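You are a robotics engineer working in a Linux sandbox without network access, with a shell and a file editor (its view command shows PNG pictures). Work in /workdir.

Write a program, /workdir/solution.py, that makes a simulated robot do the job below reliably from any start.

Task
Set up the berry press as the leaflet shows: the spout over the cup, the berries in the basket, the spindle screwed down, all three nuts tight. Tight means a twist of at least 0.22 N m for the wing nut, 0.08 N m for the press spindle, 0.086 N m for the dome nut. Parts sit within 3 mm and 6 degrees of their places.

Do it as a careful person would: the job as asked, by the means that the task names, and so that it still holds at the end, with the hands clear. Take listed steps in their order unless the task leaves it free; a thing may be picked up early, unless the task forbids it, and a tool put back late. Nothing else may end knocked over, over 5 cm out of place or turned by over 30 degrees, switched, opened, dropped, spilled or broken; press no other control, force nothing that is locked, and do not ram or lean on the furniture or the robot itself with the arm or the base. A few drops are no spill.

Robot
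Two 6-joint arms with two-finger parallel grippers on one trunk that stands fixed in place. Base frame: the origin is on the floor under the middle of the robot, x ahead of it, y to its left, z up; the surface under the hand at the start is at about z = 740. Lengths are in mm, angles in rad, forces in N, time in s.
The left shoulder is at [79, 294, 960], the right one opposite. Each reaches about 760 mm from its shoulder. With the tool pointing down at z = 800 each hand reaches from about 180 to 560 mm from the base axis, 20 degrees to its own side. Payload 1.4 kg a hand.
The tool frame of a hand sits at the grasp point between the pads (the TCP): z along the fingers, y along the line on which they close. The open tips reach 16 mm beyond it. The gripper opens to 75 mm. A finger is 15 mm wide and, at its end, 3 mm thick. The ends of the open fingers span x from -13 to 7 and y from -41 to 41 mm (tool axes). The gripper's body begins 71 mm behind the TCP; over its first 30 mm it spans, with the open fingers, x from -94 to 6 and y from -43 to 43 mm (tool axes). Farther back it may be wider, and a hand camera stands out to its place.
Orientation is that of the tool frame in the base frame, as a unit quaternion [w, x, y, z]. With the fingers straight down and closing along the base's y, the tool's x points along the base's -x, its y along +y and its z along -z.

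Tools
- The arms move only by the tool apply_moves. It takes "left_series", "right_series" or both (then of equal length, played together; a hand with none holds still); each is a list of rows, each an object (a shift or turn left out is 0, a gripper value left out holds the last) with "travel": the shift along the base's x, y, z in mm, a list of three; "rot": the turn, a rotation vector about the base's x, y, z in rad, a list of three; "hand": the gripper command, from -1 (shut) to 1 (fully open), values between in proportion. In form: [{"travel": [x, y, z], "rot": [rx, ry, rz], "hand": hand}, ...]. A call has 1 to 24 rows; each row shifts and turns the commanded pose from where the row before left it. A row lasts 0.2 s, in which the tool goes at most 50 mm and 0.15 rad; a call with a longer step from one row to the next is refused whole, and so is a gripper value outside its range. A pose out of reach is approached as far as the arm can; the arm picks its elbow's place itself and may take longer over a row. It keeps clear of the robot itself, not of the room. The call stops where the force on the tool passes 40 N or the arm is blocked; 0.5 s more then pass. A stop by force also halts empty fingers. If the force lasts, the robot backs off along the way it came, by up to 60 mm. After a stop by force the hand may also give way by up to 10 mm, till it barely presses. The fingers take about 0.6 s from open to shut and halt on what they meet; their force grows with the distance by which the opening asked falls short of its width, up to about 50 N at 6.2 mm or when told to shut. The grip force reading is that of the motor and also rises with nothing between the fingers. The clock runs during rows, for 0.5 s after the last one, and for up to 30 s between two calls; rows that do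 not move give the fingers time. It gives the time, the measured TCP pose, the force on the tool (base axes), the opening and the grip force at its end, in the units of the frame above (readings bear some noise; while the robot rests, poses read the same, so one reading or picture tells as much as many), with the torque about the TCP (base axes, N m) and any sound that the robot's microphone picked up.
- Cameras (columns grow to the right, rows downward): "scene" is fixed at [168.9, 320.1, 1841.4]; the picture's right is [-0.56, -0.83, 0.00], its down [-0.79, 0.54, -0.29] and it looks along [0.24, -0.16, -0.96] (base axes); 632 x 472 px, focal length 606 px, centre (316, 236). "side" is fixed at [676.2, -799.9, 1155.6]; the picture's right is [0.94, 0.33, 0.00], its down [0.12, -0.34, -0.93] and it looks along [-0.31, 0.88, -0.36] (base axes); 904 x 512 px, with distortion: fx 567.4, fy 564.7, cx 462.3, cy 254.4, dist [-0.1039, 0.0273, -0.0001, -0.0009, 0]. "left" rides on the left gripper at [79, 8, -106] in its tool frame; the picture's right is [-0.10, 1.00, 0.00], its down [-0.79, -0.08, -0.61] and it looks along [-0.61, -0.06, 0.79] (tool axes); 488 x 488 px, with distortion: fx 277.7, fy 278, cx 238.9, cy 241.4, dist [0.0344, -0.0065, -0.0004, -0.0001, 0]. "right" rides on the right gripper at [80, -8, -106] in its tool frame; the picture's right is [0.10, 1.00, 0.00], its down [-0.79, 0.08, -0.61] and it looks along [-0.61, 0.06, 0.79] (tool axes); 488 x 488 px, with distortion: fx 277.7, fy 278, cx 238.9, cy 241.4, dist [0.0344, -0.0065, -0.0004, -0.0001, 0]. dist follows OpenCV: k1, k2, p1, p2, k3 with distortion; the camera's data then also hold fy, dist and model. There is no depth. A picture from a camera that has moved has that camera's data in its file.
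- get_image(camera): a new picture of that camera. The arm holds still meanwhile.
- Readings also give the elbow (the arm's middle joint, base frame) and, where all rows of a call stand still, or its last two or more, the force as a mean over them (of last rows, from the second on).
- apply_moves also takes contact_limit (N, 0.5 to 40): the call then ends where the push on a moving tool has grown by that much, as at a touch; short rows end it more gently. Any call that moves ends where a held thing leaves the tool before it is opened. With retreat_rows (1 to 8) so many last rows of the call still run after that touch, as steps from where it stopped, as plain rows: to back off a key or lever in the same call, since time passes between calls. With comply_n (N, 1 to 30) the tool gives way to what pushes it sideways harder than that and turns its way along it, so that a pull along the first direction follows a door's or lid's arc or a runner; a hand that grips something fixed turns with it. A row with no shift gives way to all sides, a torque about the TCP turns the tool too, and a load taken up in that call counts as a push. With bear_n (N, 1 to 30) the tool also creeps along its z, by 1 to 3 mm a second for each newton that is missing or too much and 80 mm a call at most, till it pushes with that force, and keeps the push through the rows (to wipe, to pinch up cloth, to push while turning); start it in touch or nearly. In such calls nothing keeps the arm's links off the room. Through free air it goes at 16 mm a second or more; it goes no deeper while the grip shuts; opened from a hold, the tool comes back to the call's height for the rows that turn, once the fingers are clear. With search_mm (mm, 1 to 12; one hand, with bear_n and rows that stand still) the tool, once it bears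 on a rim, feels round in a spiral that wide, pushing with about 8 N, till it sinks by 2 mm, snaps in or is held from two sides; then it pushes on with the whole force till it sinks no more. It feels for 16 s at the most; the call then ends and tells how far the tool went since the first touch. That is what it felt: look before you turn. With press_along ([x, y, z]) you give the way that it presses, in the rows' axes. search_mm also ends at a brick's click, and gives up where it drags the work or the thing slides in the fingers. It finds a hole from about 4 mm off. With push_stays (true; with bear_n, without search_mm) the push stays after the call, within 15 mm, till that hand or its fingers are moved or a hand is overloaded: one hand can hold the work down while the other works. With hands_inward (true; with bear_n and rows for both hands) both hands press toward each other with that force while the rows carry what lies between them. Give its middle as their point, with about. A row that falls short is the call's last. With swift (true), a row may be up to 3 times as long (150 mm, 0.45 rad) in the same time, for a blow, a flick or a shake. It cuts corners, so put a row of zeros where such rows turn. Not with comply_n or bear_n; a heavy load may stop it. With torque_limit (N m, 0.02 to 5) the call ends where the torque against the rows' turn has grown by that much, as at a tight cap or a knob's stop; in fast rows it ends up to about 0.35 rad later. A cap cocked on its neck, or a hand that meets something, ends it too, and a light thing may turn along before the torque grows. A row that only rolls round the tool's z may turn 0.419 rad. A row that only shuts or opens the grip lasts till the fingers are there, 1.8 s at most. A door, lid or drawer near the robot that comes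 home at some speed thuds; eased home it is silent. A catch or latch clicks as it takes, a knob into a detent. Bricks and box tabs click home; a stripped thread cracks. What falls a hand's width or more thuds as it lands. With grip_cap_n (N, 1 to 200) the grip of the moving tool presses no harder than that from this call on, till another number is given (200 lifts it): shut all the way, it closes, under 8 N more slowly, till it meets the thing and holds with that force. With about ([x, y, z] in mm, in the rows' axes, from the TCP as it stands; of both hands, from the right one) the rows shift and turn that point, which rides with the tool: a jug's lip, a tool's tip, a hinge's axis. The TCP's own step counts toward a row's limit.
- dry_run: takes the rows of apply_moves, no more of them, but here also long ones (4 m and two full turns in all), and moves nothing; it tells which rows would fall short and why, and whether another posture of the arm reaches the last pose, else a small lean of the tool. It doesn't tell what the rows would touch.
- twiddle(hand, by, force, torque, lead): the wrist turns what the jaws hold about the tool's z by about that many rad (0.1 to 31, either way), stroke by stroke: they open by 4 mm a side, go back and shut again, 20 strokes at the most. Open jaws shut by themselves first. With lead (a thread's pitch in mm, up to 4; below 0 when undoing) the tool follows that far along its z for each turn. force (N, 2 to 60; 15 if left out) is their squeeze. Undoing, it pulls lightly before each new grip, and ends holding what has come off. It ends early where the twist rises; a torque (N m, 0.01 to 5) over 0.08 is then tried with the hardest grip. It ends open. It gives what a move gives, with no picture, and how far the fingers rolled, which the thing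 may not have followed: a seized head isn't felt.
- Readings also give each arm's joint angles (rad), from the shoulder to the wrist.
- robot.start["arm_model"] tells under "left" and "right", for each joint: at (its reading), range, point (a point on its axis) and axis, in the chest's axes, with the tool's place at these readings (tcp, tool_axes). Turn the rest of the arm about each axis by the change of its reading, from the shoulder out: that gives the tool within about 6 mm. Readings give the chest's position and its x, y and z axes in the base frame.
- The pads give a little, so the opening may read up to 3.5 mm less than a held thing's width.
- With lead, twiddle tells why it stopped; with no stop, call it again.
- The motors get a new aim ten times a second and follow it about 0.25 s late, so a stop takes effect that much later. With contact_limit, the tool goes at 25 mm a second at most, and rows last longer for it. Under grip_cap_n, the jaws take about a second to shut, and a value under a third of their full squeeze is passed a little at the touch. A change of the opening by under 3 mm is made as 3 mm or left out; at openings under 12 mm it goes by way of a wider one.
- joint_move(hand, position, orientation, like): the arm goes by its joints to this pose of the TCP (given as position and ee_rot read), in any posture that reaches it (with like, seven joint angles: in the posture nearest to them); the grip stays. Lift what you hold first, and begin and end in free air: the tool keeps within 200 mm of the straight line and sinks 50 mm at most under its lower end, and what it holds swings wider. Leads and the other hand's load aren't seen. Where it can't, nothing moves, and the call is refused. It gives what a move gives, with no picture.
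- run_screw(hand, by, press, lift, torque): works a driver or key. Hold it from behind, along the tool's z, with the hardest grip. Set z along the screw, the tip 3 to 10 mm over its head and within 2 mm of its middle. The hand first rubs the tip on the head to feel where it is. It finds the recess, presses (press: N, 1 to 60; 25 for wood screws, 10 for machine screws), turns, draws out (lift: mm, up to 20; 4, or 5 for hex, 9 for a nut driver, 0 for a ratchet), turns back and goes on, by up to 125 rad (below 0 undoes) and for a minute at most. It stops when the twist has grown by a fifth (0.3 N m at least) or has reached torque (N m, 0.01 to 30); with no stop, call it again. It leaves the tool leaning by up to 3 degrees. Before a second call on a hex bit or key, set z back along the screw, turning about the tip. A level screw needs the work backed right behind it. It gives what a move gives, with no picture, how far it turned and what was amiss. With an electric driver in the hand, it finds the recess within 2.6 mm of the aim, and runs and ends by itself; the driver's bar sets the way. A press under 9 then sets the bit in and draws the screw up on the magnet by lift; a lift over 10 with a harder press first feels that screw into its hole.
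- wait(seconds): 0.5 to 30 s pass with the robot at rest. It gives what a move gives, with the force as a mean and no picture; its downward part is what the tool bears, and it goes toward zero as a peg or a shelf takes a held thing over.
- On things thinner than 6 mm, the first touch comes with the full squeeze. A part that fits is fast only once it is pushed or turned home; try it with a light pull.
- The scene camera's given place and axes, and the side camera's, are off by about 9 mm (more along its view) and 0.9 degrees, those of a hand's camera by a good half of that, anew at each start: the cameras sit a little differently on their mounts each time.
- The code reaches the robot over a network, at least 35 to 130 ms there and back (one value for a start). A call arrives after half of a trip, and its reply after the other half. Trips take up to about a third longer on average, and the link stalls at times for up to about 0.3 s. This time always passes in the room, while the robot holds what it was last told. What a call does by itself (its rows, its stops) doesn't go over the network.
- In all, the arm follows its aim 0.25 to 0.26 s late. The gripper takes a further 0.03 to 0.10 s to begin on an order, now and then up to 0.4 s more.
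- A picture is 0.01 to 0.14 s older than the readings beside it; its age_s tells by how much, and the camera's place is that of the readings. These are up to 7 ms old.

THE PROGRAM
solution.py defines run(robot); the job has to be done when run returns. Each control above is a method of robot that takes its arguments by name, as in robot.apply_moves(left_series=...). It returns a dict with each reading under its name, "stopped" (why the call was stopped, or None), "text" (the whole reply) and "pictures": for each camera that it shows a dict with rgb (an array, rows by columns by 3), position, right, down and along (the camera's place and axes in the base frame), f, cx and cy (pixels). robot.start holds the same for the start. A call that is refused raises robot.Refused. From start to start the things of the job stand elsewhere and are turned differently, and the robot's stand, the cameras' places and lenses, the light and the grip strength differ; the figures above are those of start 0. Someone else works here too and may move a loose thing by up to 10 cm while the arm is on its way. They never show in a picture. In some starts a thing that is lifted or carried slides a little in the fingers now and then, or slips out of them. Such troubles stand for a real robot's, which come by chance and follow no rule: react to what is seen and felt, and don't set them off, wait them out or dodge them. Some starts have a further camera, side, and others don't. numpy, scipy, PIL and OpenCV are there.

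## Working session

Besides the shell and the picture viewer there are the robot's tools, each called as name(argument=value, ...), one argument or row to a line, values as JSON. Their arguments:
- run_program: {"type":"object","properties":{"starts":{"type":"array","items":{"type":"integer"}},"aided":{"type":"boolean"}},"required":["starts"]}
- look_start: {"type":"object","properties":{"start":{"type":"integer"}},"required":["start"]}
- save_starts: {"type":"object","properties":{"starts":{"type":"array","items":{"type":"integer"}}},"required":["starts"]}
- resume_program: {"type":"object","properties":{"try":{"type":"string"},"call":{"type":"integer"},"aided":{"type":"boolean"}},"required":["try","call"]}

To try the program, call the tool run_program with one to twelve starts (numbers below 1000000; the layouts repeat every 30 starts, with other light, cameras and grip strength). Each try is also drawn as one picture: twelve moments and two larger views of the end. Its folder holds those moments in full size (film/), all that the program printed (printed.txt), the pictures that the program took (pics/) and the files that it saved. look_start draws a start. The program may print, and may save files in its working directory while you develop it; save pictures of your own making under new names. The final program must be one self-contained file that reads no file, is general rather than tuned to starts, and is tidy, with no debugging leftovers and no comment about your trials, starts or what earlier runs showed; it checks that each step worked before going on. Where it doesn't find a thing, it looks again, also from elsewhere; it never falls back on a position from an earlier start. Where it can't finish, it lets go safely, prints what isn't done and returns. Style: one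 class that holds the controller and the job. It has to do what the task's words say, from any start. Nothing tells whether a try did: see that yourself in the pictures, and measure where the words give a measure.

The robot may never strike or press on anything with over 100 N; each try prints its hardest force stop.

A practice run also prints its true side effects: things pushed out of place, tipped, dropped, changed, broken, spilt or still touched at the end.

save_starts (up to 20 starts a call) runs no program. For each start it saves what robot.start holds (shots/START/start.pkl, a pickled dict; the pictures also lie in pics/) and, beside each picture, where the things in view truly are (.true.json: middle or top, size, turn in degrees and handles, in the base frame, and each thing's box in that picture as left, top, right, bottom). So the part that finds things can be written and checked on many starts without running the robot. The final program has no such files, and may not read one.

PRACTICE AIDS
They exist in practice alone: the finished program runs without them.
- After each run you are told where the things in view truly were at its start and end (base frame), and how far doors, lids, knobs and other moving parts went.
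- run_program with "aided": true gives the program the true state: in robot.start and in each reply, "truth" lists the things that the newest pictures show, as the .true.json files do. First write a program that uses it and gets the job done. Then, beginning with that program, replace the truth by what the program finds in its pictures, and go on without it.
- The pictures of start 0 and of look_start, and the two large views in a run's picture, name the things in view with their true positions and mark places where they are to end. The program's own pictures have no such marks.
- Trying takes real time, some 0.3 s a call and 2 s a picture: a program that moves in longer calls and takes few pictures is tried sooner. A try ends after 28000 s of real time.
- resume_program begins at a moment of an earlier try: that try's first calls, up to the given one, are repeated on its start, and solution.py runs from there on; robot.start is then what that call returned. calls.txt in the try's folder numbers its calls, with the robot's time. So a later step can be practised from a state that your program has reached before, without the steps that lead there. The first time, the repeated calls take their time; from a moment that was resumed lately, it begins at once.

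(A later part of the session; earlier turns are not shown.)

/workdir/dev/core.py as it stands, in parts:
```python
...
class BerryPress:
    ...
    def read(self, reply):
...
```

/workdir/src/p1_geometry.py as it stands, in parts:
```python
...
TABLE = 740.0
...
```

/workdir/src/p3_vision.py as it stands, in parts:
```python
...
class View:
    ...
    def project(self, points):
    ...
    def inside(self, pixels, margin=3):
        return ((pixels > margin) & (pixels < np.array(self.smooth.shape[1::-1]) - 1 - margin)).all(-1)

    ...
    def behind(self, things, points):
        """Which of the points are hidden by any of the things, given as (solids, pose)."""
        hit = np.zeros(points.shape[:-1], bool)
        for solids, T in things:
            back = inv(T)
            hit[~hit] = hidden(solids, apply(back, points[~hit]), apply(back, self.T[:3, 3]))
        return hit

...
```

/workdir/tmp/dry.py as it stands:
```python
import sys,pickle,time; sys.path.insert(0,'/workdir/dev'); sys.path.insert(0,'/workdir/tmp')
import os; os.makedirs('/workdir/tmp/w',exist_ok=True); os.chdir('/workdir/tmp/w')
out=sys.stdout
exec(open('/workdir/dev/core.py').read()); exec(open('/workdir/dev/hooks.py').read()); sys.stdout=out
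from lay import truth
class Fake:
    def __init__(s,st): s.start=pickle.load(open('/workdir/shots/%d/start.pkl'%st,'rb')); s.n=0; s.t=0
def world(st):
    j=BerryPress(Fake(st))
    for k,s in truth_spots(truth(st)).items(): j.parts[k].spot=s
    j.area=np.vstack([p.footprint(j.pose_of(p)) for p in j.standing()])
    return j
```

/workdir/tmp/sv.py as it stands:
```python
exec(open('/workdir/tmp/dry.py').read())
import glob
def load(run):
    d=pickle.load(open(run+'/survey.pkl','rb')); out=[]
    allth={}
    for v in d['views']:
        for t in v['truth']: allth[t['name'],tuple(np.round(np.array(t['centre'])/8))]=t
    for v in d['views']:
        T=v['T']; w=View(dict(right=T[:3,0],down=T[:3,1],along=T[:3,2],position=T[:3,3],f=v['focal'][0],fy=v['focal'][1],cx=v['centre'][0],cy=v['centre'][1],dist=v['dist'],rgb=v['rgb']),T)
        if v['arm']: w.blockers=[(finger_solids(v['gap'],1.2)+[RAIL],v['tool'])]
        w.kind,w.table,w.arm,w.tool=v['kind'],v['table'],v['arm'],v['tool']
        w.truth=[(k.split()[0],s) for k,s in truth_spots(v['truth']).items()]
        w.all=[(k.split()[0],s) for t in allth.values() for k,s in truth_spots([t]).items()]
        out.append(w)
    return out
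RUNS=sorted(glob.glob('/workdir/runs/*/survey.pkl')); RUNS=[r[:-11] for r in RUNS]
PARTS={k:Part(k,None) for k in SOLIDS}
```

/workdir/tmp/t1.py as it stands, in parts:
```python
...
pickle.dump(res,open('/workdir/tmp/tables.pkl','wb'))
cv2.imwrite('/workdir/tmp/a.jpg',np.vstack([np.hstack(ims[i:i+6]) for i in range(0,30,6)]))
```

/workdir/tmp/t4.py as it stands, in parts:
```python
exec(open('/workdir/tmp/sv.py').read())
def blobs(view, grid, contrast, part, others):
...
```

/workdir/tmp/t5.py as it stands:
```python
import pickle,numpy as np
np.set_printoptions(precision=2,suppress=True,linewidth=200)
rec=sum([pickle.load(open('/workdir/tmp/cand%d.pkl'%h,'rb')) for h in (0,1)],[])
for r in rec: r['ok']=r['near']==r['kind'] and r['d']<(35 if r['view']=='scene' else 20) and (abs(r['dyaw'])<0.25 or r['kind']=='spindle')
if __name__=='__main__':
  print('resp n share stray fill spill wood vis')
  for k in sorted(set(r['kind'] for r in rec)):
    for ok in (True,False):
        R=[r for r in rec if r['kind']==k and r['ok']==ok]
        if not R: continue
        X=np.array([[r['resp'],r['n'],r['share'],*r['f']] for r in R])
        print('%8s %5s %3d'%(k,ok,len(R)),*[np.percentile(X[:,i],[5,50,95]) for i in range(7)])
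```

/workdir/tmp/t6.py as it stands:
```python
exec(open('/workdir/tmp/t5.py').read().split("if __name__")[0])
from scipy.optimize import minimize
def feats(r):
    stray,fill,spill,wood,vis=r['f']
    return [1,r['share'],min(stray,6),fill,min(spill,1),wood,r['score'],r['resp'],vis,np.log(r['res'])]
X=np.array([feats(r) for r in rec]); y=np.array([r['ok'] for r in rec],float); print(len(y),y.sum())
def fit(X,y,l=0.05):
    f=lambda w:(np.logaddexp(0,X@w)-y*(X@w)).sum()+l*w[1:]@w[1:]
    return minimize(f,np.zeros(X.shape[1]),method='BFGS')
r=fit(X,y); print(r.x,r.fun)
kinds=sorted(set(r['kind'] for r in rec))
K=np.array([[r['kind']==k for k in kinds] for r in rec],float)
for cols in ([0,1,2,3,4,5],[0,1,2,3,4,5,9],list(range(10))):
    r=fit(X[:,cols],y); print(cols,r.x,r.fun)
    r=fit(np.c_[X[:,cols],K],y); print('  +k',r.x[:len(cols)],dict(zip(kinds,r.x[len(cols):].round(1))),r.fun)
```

```bash
cd /workdir && cat > tmp/t7.py <<'E'
exec(open('/workdir/tmp/t6.py').read().split("r=fit(X,y)")[0])
kinds=sorted(set(r['kind'] for r in rec))
K=np.array([[r['kind']==k for k in kinds] for r in rec],float)
Z=np.c_[X[:,:6],K]; w=fit(Z,y).x; s=Z@w
for i in np.argsort(-s*(1-y)+1e3*y)[:70]:
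    r=rec[i]; print('%5.1f'%s[i],r['run'],r['i'],r['view'],r['kind'],'near',r['near'],'d %.0f dyaw %.2f'%(r['d'],r['dyaw']),'share %.2f'%r['share'],np.array(r['f']),'res %.1f'%r['res'])
print()
for i in np.argsort(s*y+1e3*(1-y))[:30]:
    r=rec[i]; print('%5.1f'%s[i],r['run'],r['i'],r['view'],r['kind'],'near',r['near'],'d %.0f dyaw %.2f'%(r['d'],r['dyaw']),'share %.2f'%r['share'],np.array(r['f']),'res %.1f'%r['res'])
E
python3 tmp/t7.py
```

```text
7038 807.0
  3.9 044_start31 13 sweep yoke near yoke d 21 dyaw -0.00 share 0.90 [1.43 0.75 0.09 0.79 1.  ] res 2.1
  3.8 044_start51 9 sweep holder near holder d 22 dyaw -0.00 share 0.90 [0.19 0.82 0.01 0.9  1.  ] res 1.9
  3.6 044_start51 9 sweep handle near handle d 29 dyaw 0.06 share 0.87 [0.37 0.85 0.13 0.89 1.  ] res 2.0
  3.4 044_start51 7 sweep handle near handle d 28 dyaw 0.05 share 0.87 [0.56 0.84 0.14 0.88 1.  ] res 2.1
  3.4 044_start51 2 cal holder near holder d 22 dyaw 0.00 share 0.89 [0.7  0.82 0.04 0.88 1.  ] res 1.6
  3.3 044_start51 13 sweep holder near holder d 22 dyaw -0.00 share 0.90 [1.19 0.83 0.02 0.87 1.  ] res 1.8
  3.3 044_start40 0 scene frame near frame d 38 dyaw 0.00 share 0.72 [1.76 0.93 0.04 0.84 1.  ] res 2.2
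  3.3 044_start45 8 sweep holder near holder d 21 dyaw -0.00 share 0.85 [0.59 0.82 0.01 0.91 1.  ] res 2.0
  3.3 044_start40 0 scene frame near frame d 38 dyaw 0.00 share 0.72 [1.76 0.93 0.04 0.84 1.  ] res 2.2
  3.2 041_start22 7 sweep holder near holder d 22 dyaw -0.00 share 0.86 [0.87 0.84 0.03 0.91 1.  ] res 1.4
  3.2 044_start51 9 sweep wing near wing d 24 dyaw 0.06 share 0.82 [0.78 0.87 0.07 0.91 1.  ] res 1.5
  3.2 041_start22 8 sweep yoke near yoke d 25 dyaw -0.02 share 0.81 [1.24 0.8  0.13 0.8  1.  ] res 0.9
  3.2 041_start22 8 sweep yoke near yoke d 24 dyaw -0.02 share 0.81 [1.25 0.8  0.14 0.8  1.  ] res 1.2
  3.1 044_start45 8 sweep handle near handle d 22 dyaw -0.02 share 0.83 [0.49 0.86 0.12 0.88 1.  ] res 1.9
  3.0 044_start35 7 sweep berries near berries d 39 dyaw 0.02 share 0.76 [0.48 0.92 0.1  0.73 0.95] res 3.3
  3.0 044_start46 7 sweep berries near berries d 21 dyaw -0.12 share 0.77 [1.46 0.91 0.08 0.77 0.73] res 3.2
  2.9 044_start51 8 sweep disc near disc d 45 dyaw 0.12 share 0.75 [0.54 0.68 0.04 0.95 1.  ] res 2.0
  2.9 044_start55 11 sweep yoke near yoke d 20 dyaw -0.03 share 0.92 [2.67 0.58 0.11 0.81 1.  ] res 1.8
  2.9 044_start51 19 close holder near holder d 25 dyaw -0.00 share 0.82 [0.9  0.85 0.02 0.91 0.99] res 0.9
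  2.9 044_start45 8 sweep yoke near yoke d 31 dyaw -0.01 share 0.78 [0.72 0.76 0.09 0.78 1.  ] res 2.4
  2.9 044_start55 11 sweep yoke near yoke d 21 dyaw -0.03 share 0.92 [2.69 0.58 0.11 0.81 1.  ] res 2.0
  2.8 044_start45 8 sweep yoke near yoke d 28 dyaw -0.01 share 0.79 [0.74 0.76 0.11 0.77 1.  ] res 2.6
  2.8 044_start58 8 sweep berries near berries d 41 dyaw -0.09 share 0.71 [1.02 0.93 0.06 0.79 0.52] res 3.0
  2.8 041_start22 7 sweep handle near handle d 25 dyaw -0.02 share 0.82 [1.24 0.9  0.19 0.88 1.  ] res 1.3
  2.8 041_start22 9 sweep yoke near yoke d 21 dyaw -0.02 share 0.80 [1.52 0.73 0.18 0.83 1.  ] res 1.1
  2.7 044_start40 0 scene handle near handle d 40 dyaw 0.00 share 0.85 [2.1  0.84 0.22 0.91 1.  ] res 2.3
  2.6 044_start51 17 close handle near handle d 30 dyaw 0.05 share 0.83 [1.22 0.84 0.21 0.9  1.  ] res 1.0
  2.6 044_start47 18 close yoke near yoke d 27 dyaw 0.05 share 0.76 [2.17 0.78 0.06 0.84 0.23] res 1.4
  2.6 044_start59 8 sweep holder near holder d 20 dyaw 0.00 share 0.88 [1.86 0.72 0.02 0.9  1.  ] res 2.9
  2.5 044_start51 13 sweep wing near wing d 33 dyaw 0.01 share 0.80 [0.65 0.88 0.18 0.87 1.  ] res 2.4
  2.5 044_start51 11 sweep handle near handle d 25 dyaw 0.05 share 0.83 [1.37 0.78 0.08 0.87 1.  ] res 2.2
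  2.4 044_start55 13 sweep berries near berries d 26 dyaw 0.02 share 0.64 [1.19 0.93 0.07 0.87 0.35] res 1.2
  2.4 044_start51 11 sweep wing near wing d 25 dyaw 0.05 share 0.76 [0.55 0.86 0.11 0.9  1.  ] res 2.5
  2.4 041_start22 7 sweep wing near wing d 23 dyaw -0.03 share 0.71 [0.16 0.91 0.12 0.93 1.  ] res 1.2
  2.2 044_start51 7 sweep wing near wing d 29 dyaw -0.05 share 0.78 [0.77 0.87 0.2  0.87 1.  ] res 2.1
  2.2 044_start51 13 sweep handle near handle d 32 dyaw 0.06 share 0.81 [1.52 0.79 0.1  0.86 1.  ] res 2.2
  2.2 044_start45 18 close handle near handle d 21 dyaw -0.02 share 0.83 [1.93 0.82 0.19 0.87 1.  ] res 1.2
  2.2 044_start40 0 scene plate near plate d 40 dyaw -0.07 share 0.88 [3.02 0.86 0.17 0.85 1.  ] res 2.3
  2.1 044_start51 11 sweep dome near dome d 21 dyaw 0.05 share 0.85 [0.28 0.84 0.09 0.88 1.  ] res 1.9
  2.1 044_start58 13 sweep disc near disc d 27 dyaw -0.09 share 0.72 [0.64 0.62 0.08 0.91 1.  ] res 2.6
  2.1 044_start51 7 sweep wing near wing d 23 dyaw 0.06 share 0.78 [2.01 0.82 0.08 0.92 1.  ] res 1.8
  2.0 044_start55 8 sweep disc near disc d 25 dyaw 0.05 share 0.76 [1.38 0.56 0.09 0.93 1.  ] res 1.5
  2.0 044_start55 7 sweep disc near disc d 23 dyaw 0.05 share 0.73 [0.87 0.54 0.03 0.95 0.98] res 2.5
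  2.0 044_start51 9 sweep wing near wing d 30 dyaw 0.09 share 0.74 [0.52 0.86 0.15 0.88 1.  ] res 2.2
  2.0 041_start22 7 sweep plate near plate d 25 dyaw 0.12 share 0.69 [1.05 0.93 0.07 0.95 1.  ] res 1.1
  2.0 044_start51 9 sweep dome near dome d 23 dyaw 0.05 share 0.80 [0.59 0.89 0.06 0.92 1.  ] res 1.7
  2.0 044_start31 2 cal pan near pan d 11 dyaw 0.59 share 0.76 [1.69 0.94 0.06 0.84 0.33] res 1.2
  2.0 044_start51 13 sweep dome near dome d 27 dyaw 0.05 share 0.86 [0.82 0.88 0.16 0.86 1.  ] res 1.9
  1.9 044_start51 8 sweep berries near berries d 49 dyaw -0.03 share 0.70 [0.66 0.92 0.16 0.69 1.  ] res 1.9
  1.9 044_start51 9 sweep cup near cup d 29 dyaw -0.00 share 0.76 [0.76 0.92 0.15 0.78 1.  ] res 2.7
  1.8 044_start55 8 sweep pan near pan d 25 dyaw 0.01 share 0.72 [0.39 0.86 0.05 0.88 1.  ] res 1.8
  1.8 044_start51 2 cal wing near wing d 20 dyaw 0.02 share 0.76 [1.38 0.84 0.18 0.88 1.  ] res 2.2
  1.8 044_start55 8 sweep berries near berries d 31 dyaw 0.02 share 0.67 [0.44 0.94 0.21 0.68 1.  ] res 1.9
  1.7 044_start40 9 sweep disc near disc d 20 dyaw -0.12 share 0.64 [0.58 0.75 0.16 0.92 0.39] res 1.6
  1.7 044_start51 9 sweep berries near berries d 49 dyaw -0.03 share 0.75 [1.22 0.91 0.18 0.6  1.  ] res 3.5
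  1.7 044_start45 8 sweep dome near dome d 26 dyaw -0.00 share 0.80 [1.42 0.9  0.08 0.9  1.  ] res 2.2
  1.6 041_start22 11 sweep wing near wing d 21 dyaw -0.05 share 0.75 [1.5  0.78 0.12 0.92 1.  ] res 2.0
  1.6 044_start45 8 sweep wing near wing d 27 dyaw -0.05 share 0.66 [0.62 0.86 0.08 0.92 1.  ] res 2.4
  1.6 044_start40 0 scene cup near cup d 41 dyaw -0.07 share 0.71 [0.59 0.93 0.19 0.82 1.  ] res 2.4
  1.6 044_start59 8 sweep yoke near yoke d 21 dyaw 0.02 share 0.77 [2.02 0.77 0.16 0.68 0.63] res 3.4
  1.6 044_start51 7 sweep dome near dome d 22 dyaw 0.05 share 0.82 [1.11 0.85 0.1  0.89 1.  ] res 1.8
  1.5 044_start40 9 sweep cup near cup d 24 dyaw -0.07 share 0.72 [0.6  0.86 0.15 0.83 1.  ] res 1.3
  1.5 044_start45 8 sweep plate near plate d 21 dyaw 0.05 share 0.70 [1.65 0.88 0.04 0.9  1.  ] res 1.6
  1.5 044_start31 8 sweep pan near pan d 11 dyaw -3.01 share 0.77 [1.76 0.93 0.13 0.77 0.65] res 1.5
  1.5 044_start55 8 sweep berries near berries d 33 dyaw 0.02 share 0.65 [0.49 0.95 0.21 0.67 1.  ] res 2.0
  1.4 044_start51 19 close wing near wing d 34 dyaw 0.06 share 0.74 [1.74 0.78 0.12 0.89 1.  ] res 1.1
  1.4 044_start58 7 sweep disc near disc d 33 dyaw -0.09 share 0.68 [0.92 0.59 0.08 0.91 0.99] res 3.3
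  1.4 044_start58 7 sweep disc near disc d 31 dyaw -0.09 share 0.68 [0.92 0.59 0.08 0.91 0.99] res 3.2
  1.4 044_start31 13 sweep wing near wing d 30 dyaw -0.06 share 0.69 [1.42 0.81 0.05 0.92 1.  ] res 2.7
  1.4 044_start40 0 scene berries near berries d 38 dyaw -0.03 share 0.64 [1.79 0.94 0.2  0.76 1.  ] res 2.3

 -6.5 /041_start1 0 scene pan near pan d 22 dyaw -0.22 share 0.48 [1.82 0.93 0.85 0.15 1.  ] res 3.2
 -5.3 044_start59 9 sweep yoke near yoke d 15 dyaw -0.06 share 0.50 [2.17 0.61 0.76 0.31 0.32] res 2.9
 -4.8 /041_start8 11 sweep disc near disc d 11 dyaw -0.12 share 0.19 [1.93 0.37 0.07 0.93 0.63] res 1.3
 -4.4 044_start35 7 sweep basket near basket d 11 dyaw 0.02 share 0.47 [3.12 0.27 0.09 0.43 0.72] res 3.3
 -3.7 044_start45 8 sweep cup near cup d 15 dyaw -0.02 share 0.38 [1.74 0.67 0.21 0.74 1.  ] res 3.5
 -2.8 044_start44 13 sweep disc near disc d 8 dyaw -0.12 share 0.17 [1.32 0.73 0.08 0.97 0.14] res 0.9
 -2.6 /041_start8 11 sweep yoke near yoke d 12 dyaw -0.12 share 0.30 [2.86 0.59 0.01 0.9  0.2 ] res 2.1
 -2.6 044_start35 7 sweep berries near berries d 7 dyaw 0.02 share 0.46 [2.7  0.68 0.19 0.63 1.  ] res 3.6
 -2.5 044_start46 19 close spindle near spindle d 11 dyaw -0.50 share 0.59 [5.26 0.47 0.7  0.75 0.65] res 0.8
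 -2.5 044_start45 2 cal yoke near yoke d 2 dyaw 0.21 share 0.45 [1.41 0.63 0.25 0.63 1.  ] res 2.4
 -2.4 044_start47 16 close basket near basket d 17 dyaw -0.03 share 0.41 [2.21 0.39 0.17 0.81 1.  ] res 0.9
 -2.3 044_start47 8 sweep berries near berries d 19 dyaw 0.00 share 0.38 [1.05 0.83 0.27 0.64 1.  ] res 1.7
 -2.2 044_start46 7 sweep berries near berries d 14 dyaw -0.12 share 0.34 [0.86 0.83 0.18 0.68 0.66] res 3.5
 -2.1 044_start55 0 scene pan near pan d 13 dyaw 0.04 share 0.58 [1.15 0.87 0.36 0.57 1.  ] res 2.5
 -2.1 044_start58 16 close basket near basket d 6 dyaw 0.00 share 0.69 [3.13 0.19 0.4  0.68 0.94] res 0.7
 -2.0 044_start46 16 close basket near basket d 5 dyaw -0.12 share 0.56 [2.26 0.3  0.17 0.69 0.79] res 0.7
 -2.0 044_start58 0 scene holder near holder d 27 dyaw 0.00 share 0.70 [6.57 0.43 0.02 0.91 1.  ] res 2.6
 -2.0 044_start58 7 sweep cup near cup d 12 dyaw -0.09 share 0.63 [1.31 0.91 0.46 0.49 1.  ] res 1.8
 -2.0 044_start44 17 close wing near wing d 6 dyaw -0.00 share 0.67 [4.23 0.56 0.41 0.88 1.  ] res 0.8
 -2.0 044_start46 19 close plate near plate d 12 dyaw -0.12 share 0.57 [2.7  0.41 0.01 0.98 0.12] res 0.8
 -1.9 044_start45 2 cal spindle near spindle d 6 dyaw -2.91 share 0.44 [2.07 0.5  0.43 0.79 0.66] res 1.9
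 -1.8 044_start45 19 close dome near dome d 18 dyaw 0.00 share 0.62 [2.36 0.8  0.28 0.83 1.  ] res 0.8
 -1.8 044_start31 2 cal plate near plate d 13 dyaw -0.02 share 0.74 [2.   0.67 0.49 0.62 1.  ] res 1.8
 -1.7 /041_start2 0 scene berries near berries d 28 dyaw -0.05 share 0.58 [3.14 0.81 0.14 0.47 1.  ] res 2.3
 -1.7 041_start22 2 cal plate near plate d 7 dyaw 0.12 share 0.67 [3.61 0.52 0.11 0.84 1.  ] res 2.3
 -1.6 044_start35 2 cal handle near handle d 10 dyaw 0.04 share 0.61 [2.63 0.7  0.38 0.82 0.78] res 2.0
 -1.5 /041_start1 11 sweep pan near pan d 13 dyaw 0.02 share 0.60 [3.1  0.84 0.21 0.72 1.  ] res 1.2
 -1.5 044_start35 2 cal yoke near yoke d 8 dyaw 0.02 share 0.58 [2.14 0.52 0.18 0.68 1.  ] res 2.4
 -1.4 /041_start8 0 scene frame near frame d 35 dyaw -0.03 share 0.34 [0.95 0.85 0.11 0.71 1.  ] res 2.7
 -1.3 044_start31 11 sweep disc near disc d 17 dyaw -0.02 share 0.39 [0.96 0.67 0.1  0.89 0.44] res 1.0
```

```bash
cd /workdir && sed -i "s/r\['d'\]<(35 if r\['view'\]=='scene' else 20) and (abs(r\['dyaw'\])<0.25 or r\['kind'\]=='spindle')/r['d']<50 and (abs(r['dyaw'])<0.3 or r['kind']=='spindle')/" tmp/t5.py && python3 tmp/t6.py && python3 tmp/t7.py | head -50
```

```text
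7038 980.0
[-3.46 10.94 -0.77  2.83 -5.94 -1.47  2.44 -6.05  1.25 -0.5 ] 647.5502914262191
[0, 1, 2, 3, 4, 5] [-4.23 11.19 -0.75  1.4  -5.49 -0.85] 685.105648964217
  +k [-9.17 13.56 -0.78  4.12 -4.19  2.25] {'basket': np.float64(1.6), 'berries': np.float64(0.6), 'cup': np.float64(-1.2), 'disc': np.float64(0.2), 'dome': np.float64(-3.3), 'frame': np.float64(1.8), 'handle': np.float64(0.9), 'holder': np.float64(0.3), 'leaflet': np.float64(2.8), 'pan': np.float64(-2.8), 'plate': np.float64(-2.3), 'spindle': np.float64(1.0), 'wing': np.float64(-1.5), 'yoke': np.float64(1.7)} 515.517653166967
[0, 1, 2, 3, 4, 5, 9] [-3.09 12.05 -0.77  1.16 -5.87 -1.81 -0.99] 670.9862487264046
  +k [-7.73 14.84 -0.81  3.63 -4.29  1.13 -1.3 ] {'basket': np.float64(1.6), 'berries': np.float64(0.5), 'cup': np.float64(-1.2), 'disc': np.float64(0.2), 'dome': np.float64(-3.5), 'frame': np.float64(2.1), 'handle': np.float64(0.9), 'holder': np.float64(0.3), 'leaflet': np.float64(3.0), 'pan': np.float64(-2.8), 'plate': np.float64(-2.3), 'spindle': np.float64(1.0), 'wing': np.float64(-1.5), 'yoke': np.float64(1.6)} 496.83810451332624
[0, 1, 2, 3, 4, 5, 6, 7, 8, 9] [-3.46 10.94 -0.77  2.83 -5.94 -1.47  2.44 -6.05  1.25 -0.5 ] 647.5502914262256
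  +k [-8.65 14.61 -0.8   3.98 -4.39  0.87  0.53 -1.01  1.43 -1.34] {'basket': np.float64(1.8), 'berries': np.float64(0.5), 'cup': np.float64(-1.2), 'disc': np.float64(0.3), 'dome': np.float64(-3.6), 'frame': np.float64(2.0), 'handle': np.float64(1.0), 'holder': np.float64(0.4), 'leaflet': np.float64(2.7), 'pan': np.float64(-2.7), 'plate': np.float64(-2.3), 'spindle': np.float64(1.0), 'wing': np.float64(-1.6), 'yoke': np.float64(1.6)} 491.39529058580416
7038 980.0
  4.5 044_start45 7 sweep yoke near yoke d 53 dyaw -0.04 share 0.66 [1.7  0.69 0.06 0.77 0.75] res 2.8
  3.5 044_start35 2 cal yoke near spindle d 93 dyaw 0.71 share 0.63 [3.68 0.83 0.05 0.86 0.25] res 1.7
  2.8 /041_start1 11 sweep berries near yoke d 55 dyaw 0.03 share 0.75 [3.98 0.78 0.17 0.8  0.19] res 2.5
  2.6 044_start35 17 close spindle near pan d 46 dyaw 1.26 share 0.60 [1.22 0.8  0.33 0.73 0.68] res 1.9
  2.6 044_start51 8 sweep wing near wing d 63 dyaw -0.59 share 0.79 [2.   0.83 0.25 0.75 0.32] res 2.9
  2.5 044_start31 2 cal pan near pan d 11 dyaw 0.59 share 0.76 [1.69 0.94 0.06 0.84 0.33] res 1.2
  2.1 044_start31 8 sweep pan near pan d 11 dyaw -3.01 share 0.77 [1.76 0.93 0.13 0.77 0.65] res 1.5
  2.1 041_start22 2 cal yoke near yoke d 53 dyaw -0.03 share 0.58 [2.29 0.72 0.21 0.58 0.6 ] res 2.4
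  2.0 044_start47 0 scene plate near cup d 35 dyaw 0.09 share 0.59 [0.4  0.95 0.06 0.93 1.  ] res 2.3
  1.9 044_start59 19 close yoke near yoke d 94 dyaw 0.05 share 0.56 [2.33 0.47 0.03 0.8  0.8 ] res 1.1
  1.9 044_start37 7 sweep spindle near basket d 166 dyaw 0.55 share 0.56 [1.5  0.68 0.25 0.81 1.  ] res 3.8
  1.6 044_start51 9 sweep basket near basket d 62 dyaw -0.09 share 0.48 [1.1  0.56 0.11 0.77 0.85] res 3.4
  1.6 /041_start8 2 cal berries near holder d 14 dyaw -0.00 share 0.70 [4.8  0.61 0.01 0.92 0.38] res 1.7
  1.5 041_start22 16 close pan near pan d 8 dyaw 1.51 share 0.64 [1.07 0.93 0.05 0.86 0.25] res 0.8
  1.4 044_start46 2 cal pan near pan d 8 dyaw -1.38 share 0.62 [0.19 0.81 0.04 0.88 0.72] res 1.7
  1.3 044_start59 8 sweep wing near dome d 24 dyaw 1.56 share 0.55 [0.55 0.77 0.08 0.94 1.  ] res 3.1
  1.2 044_start59 16 close pan near pan d 13 dyaw -2.23 share 0.66 [1.11 0.94 0.14 0.82 0.29] res 0.9
  1.2 044_start58 8 sweep yoke near yoke d 69 dyaw -0.02 share 0.45 [0.95 0.77 0.32 0.63 1.  ] res 1.8
  1.1 044_start44 9 sweep yoke near yoke d 75 dyaw -0.08 share 0.54 [1.83 0.66 0.33 0.59 1.  ] res 2.4
  1.0 044_start59 11 sweep dome near wing d 10 dyaw -0.12 share 0.68 [0.24 0.8  0.18 0.87 1.  ] res 1.7
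  1.0 044_start35 13 sweep pan near pan d 3 dyaw 2.03 share 0.70 [2.16 0.83 0.04 0.86 0.65] res 1.4
  1.0 044_start31 2 cal wing near dome d 14 dyaw -1.49 share 0.56 [0.13 0.77 0.23 0.89 1.  ] res 2.8
  1.0 044_start44 2 cal pan near pan d 8 dyaw -0.61 share 0.65 [0.92 0.74 0.02 0.87 0.77] res 1.6
  1.0 044_start45 9 sweep pan near pan d 13 dyaw 2.66 share 0.60 [0.12 0.8  0.06 0.82 0.65] res 2.2
  1.0 /041_start8 19 close berries near holder d 16 dyaw 0.00 share 0.66 [5.09 0.66 0.02 0.9  0.33] res 1.3
  1.0 044_start35 7 sweep pan near pan d 26 dyaw -0.86 share 0.66 [1.03 0.79 0.07 0.8  0.82] res 2.8
  0.9 044_start55 7 sweep dome near wing d 13 dyaw -0.09 share 0.67 [0.2  0.83 0.23 0.87 1.  ] res 1.8
  0.9 044_start47 7 sweep pan near pan d 11 dyaw 1.63 share 0.67 [1.28 0.76 0.07 0.86 0.47] res 2.2
  0.9 044_start44 0 scene dome near wing d 10 dyaw 0.03 share 0.77 [2.26 0.91 0.28 0.89 1.  ] res 2.3
  0.8 044_start44 13 sweep pan near pan d 7 dyaw -3.01 share 0.61 [0.27 0.8  0.1  0.79 0.62] res 1.2
  0.8 044_start51 0 scene plate near cup d 16 dyaw 0.00 share 0.52 [0.4  0.9  0.06 0.93 1.  ] res 2.5
  0.7 044_start31 13 sweep basket near basket d 55 dyaw -0.10 share 0.37 [0.71 0.57 0.11 0.81 1.  ] res 3.3
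  0.7 044_start55 9 sweep dome near wing d 12 dyaw -0.12 share 0.70 [0.38 0.77 0.26 0.84 1.  ] res 2.0
  0.6 044_start44 9 sweep dome near wing d 13 dyaw 0.03 share 0.73 [1.57 0.78 0.19 0.91 0.43] res 2.5
  0.6 044_start46 7 sweep basket near cup d 70 dyaw 0.09 share 0.43 [0.98 0.36 0.08 0.91 0.38] res 2.4
  0.6 044_start47 9 sweep spindle near leaflet d 139 dyaw 0.76 share 0.62 [1.65 0.59 0.45 0.5  0.4 ] res 3.3
  0.5 044_start37 8 sweep plate near cup d 10 dyaw 0.05 share 0.55 [0.96 0.93 0.11 0.89 1.  ] res 1.5
  0.5 044_start44 0 scene plate near cup d 7 dyaw 0.10 share 0.54 [0.58 0.95 0.16 0.85 1.  ] res 2.5
  0.5 /041_start1 13 sweep pan near pan d 12 dyaw -1.81 share 0.76 [2.9  0.75 0.11 0.76 0.75] res 1.3
  0.5 /041_start1 0 scene plate near cup d 27 dyaw -0.10 share 0.55 [1.14 0.92 0.09 0.88 1.  ] res 3.2
  0.5 044_start51 0 scene cup near plate d 16 dyaw -0.10 share 0.64 [2.82 0.88 0.25 0.81 1.  ] res 2.5
  0.4 044_start35 2 cal wing near dome d 14 dyaw -0.49 share 0.51 [0.19 0.66 0.12 0.94 1.  ] res 2.3
  0.4 044_start59 11 sweep wing near dome d 16 dyaw -1.42 share 0.53 [0.35 0.69 0.16 0.9  1.  ] res 2.0
  0.4 044_start31 7 sweep basket near cup d 69 dyaw -0.10 share 0.50 [1.23 0.43 0.11 0.37 0.58] res 2.4
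  0.4 044_start47 7 sweep dome near wing d 10 dyaw 0.02 share 0.72 [1.59 0.69 0.13 0.89 1.  ] res 2.6
  0.4 044_start59 7 sweep wing near dome d 9 dyaw -0.35 share 0.54 [0.93 0.71 0.15 0.92 1.  ] res 1.8
  0.4 044_start47 7 sweep dome near wing d 10 dyaw 0.02 share 0.72 [1.61 0.68 0.13 0.89 1.  ] res 2.5
  0.4 044_start59 7 sweep dome near wing d 6 dyaw -0.03 share 0.67 [0.92 0.83 0.23 0.86 1.  ] res 1.8
  0.4 044_start35 8 sweep basket near basket d 62 dyaw 0.02 share 0.33 [0.22 0.56 0.12 0.82 0.69] res 1.9Exception ignored on flushing sys.stdout:
BrokenPipeError: [Errno 32] Broken pipe
```

```bash
cd /workdir && cat > tmp/t8.py <<'E'
exec(open('/workdir/tmp/t6.py').read().split("r=fit(X,y)")[0])
kinds=sorted(set(r['kind'] for r in rec))
K=np.array([[r['kind']==k for k in kinds] for r in rec],float)
use=np.array([r['f'][4]>0.5 and (r['ok'] or not (r['d']<70 and (r['near']==r['kind'] or {r['near'],r['kind']} in ({'dome','wing'},{'cup','plate'})))) for r in rec])
Z=np.c_[X[:,:6],K]
def fit2(X,y):
    l=np.r_[0,[0.02]*5,[0.5]*len(kinds)]
    return minimize(lambda w:(np.logaddexp(0,X@w)-y*(X@w)).sum()+l@w**2,np.zeros(X.shape[1]),method='BFGS')
r=fit2(Z[use],y[use]); w=r.x; print(w[:6],r.fun); s=Z@w
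c=w[0]+w[2]*1.3+w[3]*.8+w[4]*.15+w[5]*.85
print({k:round(-(c+o)/w[1],2) for k,o in zip(kinds,w[6:])})
for k in kinds:
    m=np.array([r['kind']==k for r in rec]); g=np.array([r['res']<1.5 and r['f'][4]>.8 for r in rec])
    print('%8s'%k,np.percentile(s[m&(y>0)],[0,10,50,100]),np.percentile(s[m&(y>0)&g],[0,10,50,100]) if (m&(y>0)&g).any() else '',np.sort(s[m&(y==0)&use])[-4:])
# rivals
for i in np.flatnonzero((y==0)&(s>0)):
    r=rec[i]
    riv=[s[j] for j,q in enumerate(rec) if q['ok'] and q['run']==r['run'] and q['i']==r['i'] and np.hypot(*(q['spot']-r['spot']))<25]
    if r['f'][4]>0.5 and (not riv or max(riv)<s[i]+1.5): print('%5.1f'%s[i],np.array(riv),r['run'],r['i'],r['view'],r['kind'],'near',r['near'],'d %.0f dyaw %.2f'%(r['d'],r['dyaw']),'share %.2f'%r['share'],np.array(r['f']),'res %.1f'%r['res'])
E
python3 tmp/t8.py
```

```text
7038 980.0
[-9.01 13.62 -1.2   5.01 -4.05  4.19] 233.84870089538188
{'basket': np.float64(0.22), 'berries': np.float64(0.26), 'cup': np.float64(0.3), 'disc': np.float64(0.35), 'dome': np.float64(0.34), 'frame': np.float64(0.22), 'handle': np.float64(0.25), 'holder': np.float64(0.24), 'leaflet': np.float64(0.15), 'pan': np.float64(0.3), 'plate': np.float64(0.37), 'spindle': np.float64(0.29), 'wing': np.float64(0.24), 'yoke': np.float64(0.19)}
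  basket [-6.29 -3.7   2.04  6.24] [-6.29 -4.99 -0.09  5.1 ] [0.28 0.51 0.76 0.78]
 berries [-4.5   0.37  4.54  8.04] [-0.2   1.06  2.8   5.23] [-0.42 -0.37 -0.15  0.53]
     cup [-10.16   2.39   6.8    8.44] [3.63 4.15 6.47 8.22] [-1.3  -0.89 -0.49  0.42]
    disc [-4.47  2.48  4.96  7.9 ] [2.67 3.19 4.87 6.25] [-1.89 -1.5  -1.36 -0.57]
    dome [0.99 4.22 6.02 8.87] [0.99 2.65 4.8  6.88] [-1.71 -1.36 -0.87 -0.64]
   frame [1.1  2.94 8.06 9.12]  [-8.6  -8.36 -8.2  -7.48]
  handle [ 1.64  4.73  7.91 10.34] [1.64 3.58 7.3  8.85] [-4.68 -4.2  -3.63 -1.73]
  holder [-9.4   6.26  9.53 11.23] [ 8.24  8.93  9.63 10.63] [-1.95 -1.77 -1.65 -0.46]
 leaflet [0.38 0.84 3.65 6.54]  [-2.93 -2.85 -1.38 -0.26]
     pan [-3.36  3.02  5.06  7.56] [1.31 2.79 4.5  6.34] [-2.65 -2.07 -1.13 -1.05]
   plate [-1.34  2.98  4.95  6.96] [3.12 3.38 5.51 6.61] [-1.23 -0.93  1.13  1.15]
 spindle [-5.71 -2.55  2.05  6.44] [-0.17  0.32  2.05  4.63] [0.21 0.36 2.24 3.03]
    wing [0.25 4.77 7.05 9.53] [0.25 4.89 6.58 8.88] [-3.17 -3.16 -2.94 -2.26]
    yoke [-10.47   2.43   7.76  10.33] [-5.32  4.2   8.37  9.1 ] [0.44 0.48 1.62 2.43]
  2.6 [3.62] /041_start1 0 scene dome near wing d 27 dyaw -0.09 share 0.70 [2.64 0.86 0.41 0.86 1.  ] res 3.3
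  1.0 [] /041_start1 11 sweep plate near cup d 27 dyaw -0.10 share 0.50 [1.24 0.93 0.3  0.63 0.8 ] res 1.7
  3.9 [] /041_start1 13 sweep pan near pan d 12 dyaw -1.81 share 0.76 [2.9  0.75 0.11 0.76 0.75] res 1.3
  0.6 [] /041_start1 18 close dome near wing d 16 dyaw -0.09 share 0.50 [1.16 0.6  0.3  0.8  0.51] res 1.3
  0.8 [] 041_start22 0 scene basket near leaflet d 304 dyaw 0.00 share 0.36 [1.56 0.7  0.09 0.7  0.62] res 2.9
  2.2 [] 041_start22 0 scene wing near wing d 11 dyaw 1.32 share 0.68 [2.87 0.6  0.39 0.86 1.  ] res 2.4
  2.1 [] 041_start22 0 scene dome near wing d 10 dyaw -0.10 share 0.74 [2.39 0.75 0.56 0.81 1.  ] res 2.5
  2.4 [] 041_start22 2 cal yoke near yoke d 53 dyaw -0.03 share 0.58 [2.29 0.72 0.21 0.58 0.6 ] res 2.4
  0.4 [] 041_start22 11 sweep basket near basket d 51 dyaw 0.05 share 0.31 [0.41 0.48 0.11 0.75 0.82] res 1.4
  1.1 [] 041_start22 13 sweep pan near pan d 8 dyaw 0.80 share 0.41 [1.59 0.68 0.03 0.91 0.67] res 1.5
  4.2 [4.22] 044_start31 0 scene dome near wing d 31 dyaw -0.09 share 0.79 [2.58 0.8  0.26 0.86 1.  ] res 3.3
  1.0 [] 044_start31 2 cal plate near cup d 25 dyaw -0.10 share 0.50 [1.42 0.92 0.26 0.66 0.85] res 1.7
  0.2 [] 044_start31 7 sweep basket near cup d 69 dyaw -0.10 share 0.50 [1.23 0.43 0.11 0.37 0.58] res 2.4
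  6.2 [] 044_start31 8 sweep pan near pan d 11 dyaw -3.01 share 0.77 [1.76 0.93 0.13 0.77 0.65] res 1.5
  0.1 [] 044_start31 8 sweep basket near basket d 62 dyaw -0.10 share 0.35 [1.63 0.68 0.18 0.72 0.64] res 2.0
  0.3 [] 044_start31 8 sweep basket near cup d 41 dyaw -0.10 share 0.34 [1.   0.32 0.05 0.91 0.86] res 1.8
  1.0 [] 044_start31 8 sweep plate near cup d 27 dyaw -0.10 share 0.47 [1.31 0.93 0.24 0.67 0.84] res 2.0
  4.7 [] 044_start31 13 sweep pan near pan d 21 dyaw 0.43 share 0.62 [0.96 0.7  0.05 0.89 1.  ] res 2.8
  1.7 [] 044_start31 13 sweep basket near basket d 55 dyaw -0.10 share 0.37 [0.71 0.57 0.11 0.81 1.  ] res 3.3
  2.2 [] 044_start37 0 scene dome near wing d 5 dyaw -0.10 share 0.72 [3.51 0.83 0.28 0.85 1.  ] res 2.3
  4.1 [] 044_start37 0 scene dome near wing d 8 dyaw 0.07 share 0.73 [2.12 0.85 0.33 0.89 1.  ] res 2.5
  1.3 [] 044_start37 7 sweep plate near cup d 53 dyaw 0.05 share 0.45 [0.49 0.81 0.25 0.75 1.  ] res 2.5
  2.2 [] 044_start37 7 sweep spindle near basket d 166 dyaw 0.55 share 0.56 [1.5  0.68 0.25 0.81 1.  ] res 3.8
  0.7 [] 044_start37 8 sweep basket near basket d 53 dyaw 0.10 share 0.30 [0.29 0.39 0.08 0.87 1.  ] res 2.2
  0.4 [] 044_start37 9 sweep cup near pan d 53 dyaw 0.07 share 0.47 [1.14 0.77 0.34 0.59 1.  ] res 2.8
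  4.0 [] 044_start37 9 sweep pan near pan d 18 dyaw 2.78 share 0.66 [1.33 0.69 0.07 0.71 0.99] res 3.1
  4.6 [] 044_start37 11 sweep pan near pan d 6 dyaw 2.79 share 0.57 [0.4  0.83 0.11 0.73 1.  ] res 2.1
  1.1 [] 044_start37 11 sweep plate near cup d 34 dyaw 0.05 share 0.47 [0.79 0.89 0.35 0.71 1.  ] res 2.1
  0.6 [] 044_start37 17 close dome near wing d 4 dyaw -0.10 share 0.55 [1.62 0.82 0.6  0.8  1.  ] res 0.7
  0.5 [] 044_start44 0 scene yoke near holder d 63 dyaw -1.35 share 0.55 [2.91 0.63 0.39 0.69 1.  ] res 2.3
  5.0 [] 044_start44 0 scene dome near wing d 10 dyaw 0.03 share 0.77 [2.26 0.91 0.28 0.89 1.  ] res 2.3
  1.4 [] 044_start44 0 scene dome near wing d 12 dyaw 0.12 share 0.80 [3.31 0.84 0.75 0.78 1.  ] res 2.3
  5.5 [] 044_start44 2 cal pan near pan d 8 dyaw -0.61 share 0.65 [0.92 0.74 0.02 0.87 0.77] res 1.6
  0.9 [] 044_start44 7 sweep plate near cup d 38 dyaw 0.10 share 0.44 [1.19 0.89 0.25 0.77 1.  ] res 1.9
  3.2 [] 044_start44 8 sweep pan near pan d 17 dyaw -1.09 share 0.58 [1.29 0.71 0.08 0.76 1.  ] res 3.0
  0.4 [] 044_start44 8 sweep yoke near holder d 56 dyaw -1.35 share 0.43 [1.75 0.68 0.36 0.64 1.  ] res 2.0
  3.6 [] 044_start44 9 sweep pan near pan d 10 dyaw -0.32 share 0.62 [1.57 0.74 0.1  0.81 1.  ] res 2.4
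  1.6 [] 044_start44 9 sweep yoke near yoke d 75 dyaw -0.08 share 0.54 [1.83 0.66 0.33 0.59 1.  ] res 2.4
  0.1 [] 044_start44 9 sweep dome near wing d 3 dyaw 0.12 share 0.49 [1.25 0.67 0.43 0.8  1.  ] res 2.0
  1.2 [] 044_start44 11 sweep plate near cup d 35 dyaw 0.10 share 0.47 [1.   0.92 0.31 0.72 1.  ] res 2.1
  5.4 [] 044_start44 13 sweep pan near pan d 7 dyaw -3.01 share 0.61 [0.27 0.8  0.1  0.79 0.62] res 1.2
  0.2 [] 044_start44 19 close yoke near holder d 61 dyaw -1.37 share 0.39 [1.81 0.65 0.26 0.66 0.86] res 1.0
  6.2 [] 044_start46 2 cal pan near pan d 8 dyaw -1.38 share 0.62 [0.19 0.81 0.04 0.88 0.72] res 1.7
  3.8 [] 044_start46 9 sweep pan near pan d 4 dyaw -2.11 share 0.62 [1.4  0.75 0.13 0.8  1.  ] res 2.7
  1.1 [] 044_start46 9 sweep plate near cup d 48 dyaw 0.09 share 0.48 [0.85 0.83 0.31 0.73 1.  ] res 2.3
  2.5 [] 044_start51 8 sweep pan near pan d 54 dyaw 2.54 share 0.57 [0.81 0.75 0.26 0.62 1.  ] res 2.1
  1.5 [] 044_start51 8 sweep plate near cup d 11 dyaw 0.00 share 0.45 [1.01 0.82 0.15 0.83 1.  ] res 1.5
  1.0 [] 044_start51 9 sweep basket near basket d 60 dyaw -0.09 share 0.34 [0.52 0.59 0.09 0.66 0.95] res 3.1
  2.4 [] 044_start51 9 sweep basket near basket d 62 dyaw -0.09 share 0.48 [1.1  0.56 0.11 0.77 0.85] res 3.4
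  1.3 [] 044_start51 9 sweep plate near cup d 65 dyaw 0.00 share 0.42 [0.15 0.77 0.23 0.75 1.  ] res 3.0
  3.3 [] 044_start58 0 scene dome near wing d 27 dyaw -0.07 share 0.74 [2.85 0.84 0.31 0.88 1.  ] res 2.6
  3.0 [] 044_start58 7 sweep pan near pan d 16 dyaw -2.64 share 0.53 [1.03 0.79 0.14 0.77 1.  ] res 2.6
  2.2 [] 044_start58 8 sweep yoke near yoke d 69 dyaw -0.02 share 0.45 [0.95 0.77 0.32 0.63 1.  ] res 1.8
  2.5 [] 044_start58 13 sweep pan near pan d 11 dyaw -2.81 share 0.48 [1.03 0.8  0.12 0.79 1.  ] res 1.9
  4.0 [] /041_start2 2 cal pan near pan d 3 dyaw -2.98 share 0.50 [0.51 0.8  0.07 0.86 1.  ] res 1.7
  2.8 [] /041_start2 13 sweep pan near pan d 7 dyaw 1.30 share 0.42 [0.71 0.77 0.03 0.91 0.64] res 1.6
  1.2 [] /041_start2 16 close pan near pan d 4 dyaw 1.40 share 0.34 [1.08 0.73 0.01 0.91 0.53] res 1.0
  0.8 [] /041_start8 0 scene basket near cup d 62 dyaw 0.07 share 0.39 [0.89 0.35 0.14 0.87 1.  ] res 3.3
  0.4 [] /041_start8 0 scene dome near wing d 14 dyaw -0.05 share 0.80 [4.59 0.72 0.51 0.81 1.  ] res 2.7
  3.2 [4.25 4.22] /041_start8 2 cal wing near dome d 4 dyaw -1.23 share 0.46 [1.32 0.69 0.08 0.94 1.  ] res 2.1
  0.4 [] 044_start35 0 scene dome near wing d 16 dyaw 0.05 share 0.72 [4.25 0.75 0.37 0.84 1.  ] res 2.3
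  5.3 [] 044_start35 7 sweep pan near pan d 26 dyaw -0.86 share 0.66 [1.03 0.79 0.07 0.8  0.82] res 2.8
  0.6 [-4.27] 044_start35 7 sweep plate near cup d 24 dyaw 0.00 share 0.42 [0.37 0.8  0.3  0.7  1.  ] res 3.0
  1.6 [] 044_start35 8 sweep basket near basket d 62 dyaw 0.02 share 0.33 [0.22 0.56 0.12 0.82 0.69] res 1.9
  5.0 [] 044_start35 13 sweep pan near pan d 3 dyaw 2.03 share 0.70 [2.16 0.83 0.04 0.86 0.65] res 1.4
  0.7 [-1.98] 044_start35 17 close plate near cup d 69 dyaw -0.00 share 0.43 [0.6  0.74 0.23 0.76 1.  ] res 2.4
  3.0 [] 044_start35 17 close spindle near pan d 46 dyaw 1.26 share 0.60 [1.22 0.8  0.33 0.73 0.68] res 1.9
  1.1 [] 044_start40 0 scene plate near holder d 41 dyaw -0.00 share 0.62 [3.38 0.88 0.16 0.81 1.  ] res 2.3
  2.3 [] 044_start40 8 sweep pan near pan d 22 dyaw -2.30 share 0.58 [2.11 0.7  0.1  0.81 1.  ] res 2.7
  0.2 [] 044_start40 11 sweep dome near wing d 10 dyaw -0.09 share 0.47 [1.73 0.62 0.25 0.88 1.  ] res 1.6
  4.5 [] 044_start40 16 close pan near pan d 23 dyaw 0.67 share 0.59 [0.88 0.74 0.04 0.84 0.83] res 1.3
  0.3 [] 044_start45 2 cal dome near wing d 12 dyaw 0.10 share 0.47 [2.2  0.65 0.12 0.89 0.98] res 1.9
  1.1 [] 044_start45 7 sweep pan near pan d 24 dyaw -0.32 share 0.49 [2.23 0.66 0.06 0.85 1.  ] res 2.1
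  5.4 [] 044_start45 7 sweep yoke near yoke d 53 dyaw -0.04 share 0.66 [1.7  0.69 0.06 0.77 0.75] res 2.8
  5.7 [] 044_start45 9 sweep pan near pan d 13 dyaw 2.66 share 0.60 [0.12 0.8  0.06 0.82 0.65] res 2.2
  3.0 [] 044_start45 13 sweep pan near pan d 14 dyaw 0.76 share 0.50 [1.22 0.75 0.05 0.87 1.  ] res 2.1
  4.7 [] 044_start45 17 close pan near pan d 14 dyaw 1.39 share 0.55 [0.88 0.91 0.08 0.85 0.93] res 0.8
  5.6 [7.03] 044_start47 0 scene plate near cup d 35 dyaw 0.09 share 0.59 [0.4  0.95 0.06 0.93 1.  ] res 2.3
  4.6 [4.49] 044_start47 7 sweep dome near wing d 10 dyaw 0.02 share 0.72 [1.59 0.69 0.13 0.89 1.  ] res 2.6
  4.6 [4.49] 044_start47 7 sweep dome near wing d 10 dyaw 0.02 share 0.72 [1.61 0.68 0.13 0.89 1.  ] res 2.5
  2.9 [] 044_start47 8 sweep pan near pan d 17 dyaw 2.13 share 0.44 [0.67 0.9  0.12 0.78 0.76] res 1.4
  0.5 [] 044_start47 8 sweep plate near cup d 30 dyaw 0.09 share 0.41 [0.87 0.89 0.27 0.72 1.  ] res 1.5
  1.4 [] 044_start47 8 sweep wing near wing d 31 dyaw -0.51 share 0.52 [1.38 0.63 0.4  0.76 1.  ] res 2.5
  1.9 [] 044_start47 9 sweep wing near wing d 21 dyaw 0.53 share 0.53 [2.11 0.55 0.16 0.9  1.  ] res 2.6
  3.0 [] 044_start47 9 sweep dome near wing d 26 dyaw 0.02 share 0.62 [1.61 0.64 0.12 0.9  1.  ] res 2.6
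  2.7 [] 044_start47 9 sweep dome near wing d 27 dyaw 0.02 share 0.61 [1.72 0.61 0.12 0.9  1.  ] res 2.6
  3.9 [5.21] 044_start47 16 close dome near wing d 14 dyaw -0.02 share 0.60 [0.43 0.59 0.12 0.9  1.  ] res 2.0
  3.4 [] 044_start55 0 scene dome near wing d 23 dyaw -0.12 share 0.73 [2.73 0.73 0.15 0.89 1.  ] res 2.7
  4.2 [] 044_start55 7 sweep pan near pan d 23 dyaw 2.28 share 0.60 [0.75 0.79 0.15 0.73 1.  ] res 2.7
  0.1 [] 044_start55 7 sweep berries near berries d 55 dyaw 0.02 share 0.39 [1.46 0.76 0.25 0.64 1.  ] res 3.2
  0.9 [] 044_start55 7 sweep plate near cup d 40 dyaw -0.10 share 0.47 [1.22 0.9  0.32 0.73 1.  ] res 2.1
  0.2 [] 044_start55 11 sweep spindle near yoke d 147 dyaw -0.80 share 0.39 [0.42 0.72 0.48 0.75 0.73] res 1.8
  0.5 [] 044_start59 7 sweep basket near pan d 90 dyaw 0.02 share 0.42 [0.62 0.31 0.16 0.7  0.51] res 2.5
  5.6 [6.75 6.77] 044_start59 8 sweep wing near dome d 24 dyaw 1.56 share 0.55 [0.55 0.77 0.08 0.94 1.  ] res 3.1
  4.1 [] 044_start59 9 sweep pan near pan d 12 dyaw 0.35 share 0.58 [0.84 0.76 0.12 0.8  1.  ] res 2.2
  1.2 [] 044_start59 9 sweep plate near cup d 45 dyaw 0.12 share 0.47 [0.6  0.84 0.32 0.7  1.  ] res 2.5
  1.2 [] 044_start59 11 sweep plate near cup d 81 dyaw 0.12 share 0.49 [0.54 0.72 0.23 0.66 0.84] res 3.2
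  2.4 [] 044_start59 19 close yoke near yoke d 94 dyaw 0.05 share 0.56 [2.33 0.47 0.03 0.8  0.8 ] res 1.1
```

```bash
cd /workdir && cat > tmp/t9.py <<'E'
exec(open('/workdir/tmp/sv.py').read())
kind=sys.argv[1]; ims=[]
for run in RUNS:
    vs=load(run); best=[]
    for i,v in enumerate(vs):
        if v.kind=='scene': continue
        for a,s in v.all:
            if a==kind:
                p=np.r_[s[:2],TABLE+PARTS[kind].top/2]; px=v.project(p); d=norm(p-v.T[:3,3])
                if v.inside(px,50) and not v.behind(v.blockers,p[None])[0]: best.append((d,i,px))
    for d,i,px in sorted(best,key=lambda b:b[0])[:2]:
        r=int(PARTS[kind].size*1.1*277/d)+8
        im=cv2.getRectSubPix(vs[i].rgb,(2*r,2*r),tuple(map(float,px)))[::-1,::-1,::-1]; im=cv2.resize(im,(200,200),interpolation=cv2.INTER_CUBIC); cv2.putText(im,'%s %d'%(run.split('start')[1],i),(3,14),0,.5,(255,255,255),1); ims.append(im)
while len(ims)%8: ims.append(ims[0]*0)
cv2.imwrite('/workdir/tmp/a.jpg',np.vstack([np.hstack(ims[i:i+8]) for i in range(0,len(ims),8)]))
E
python3 tmp/t9.py basket
```

```text
(no output)
```

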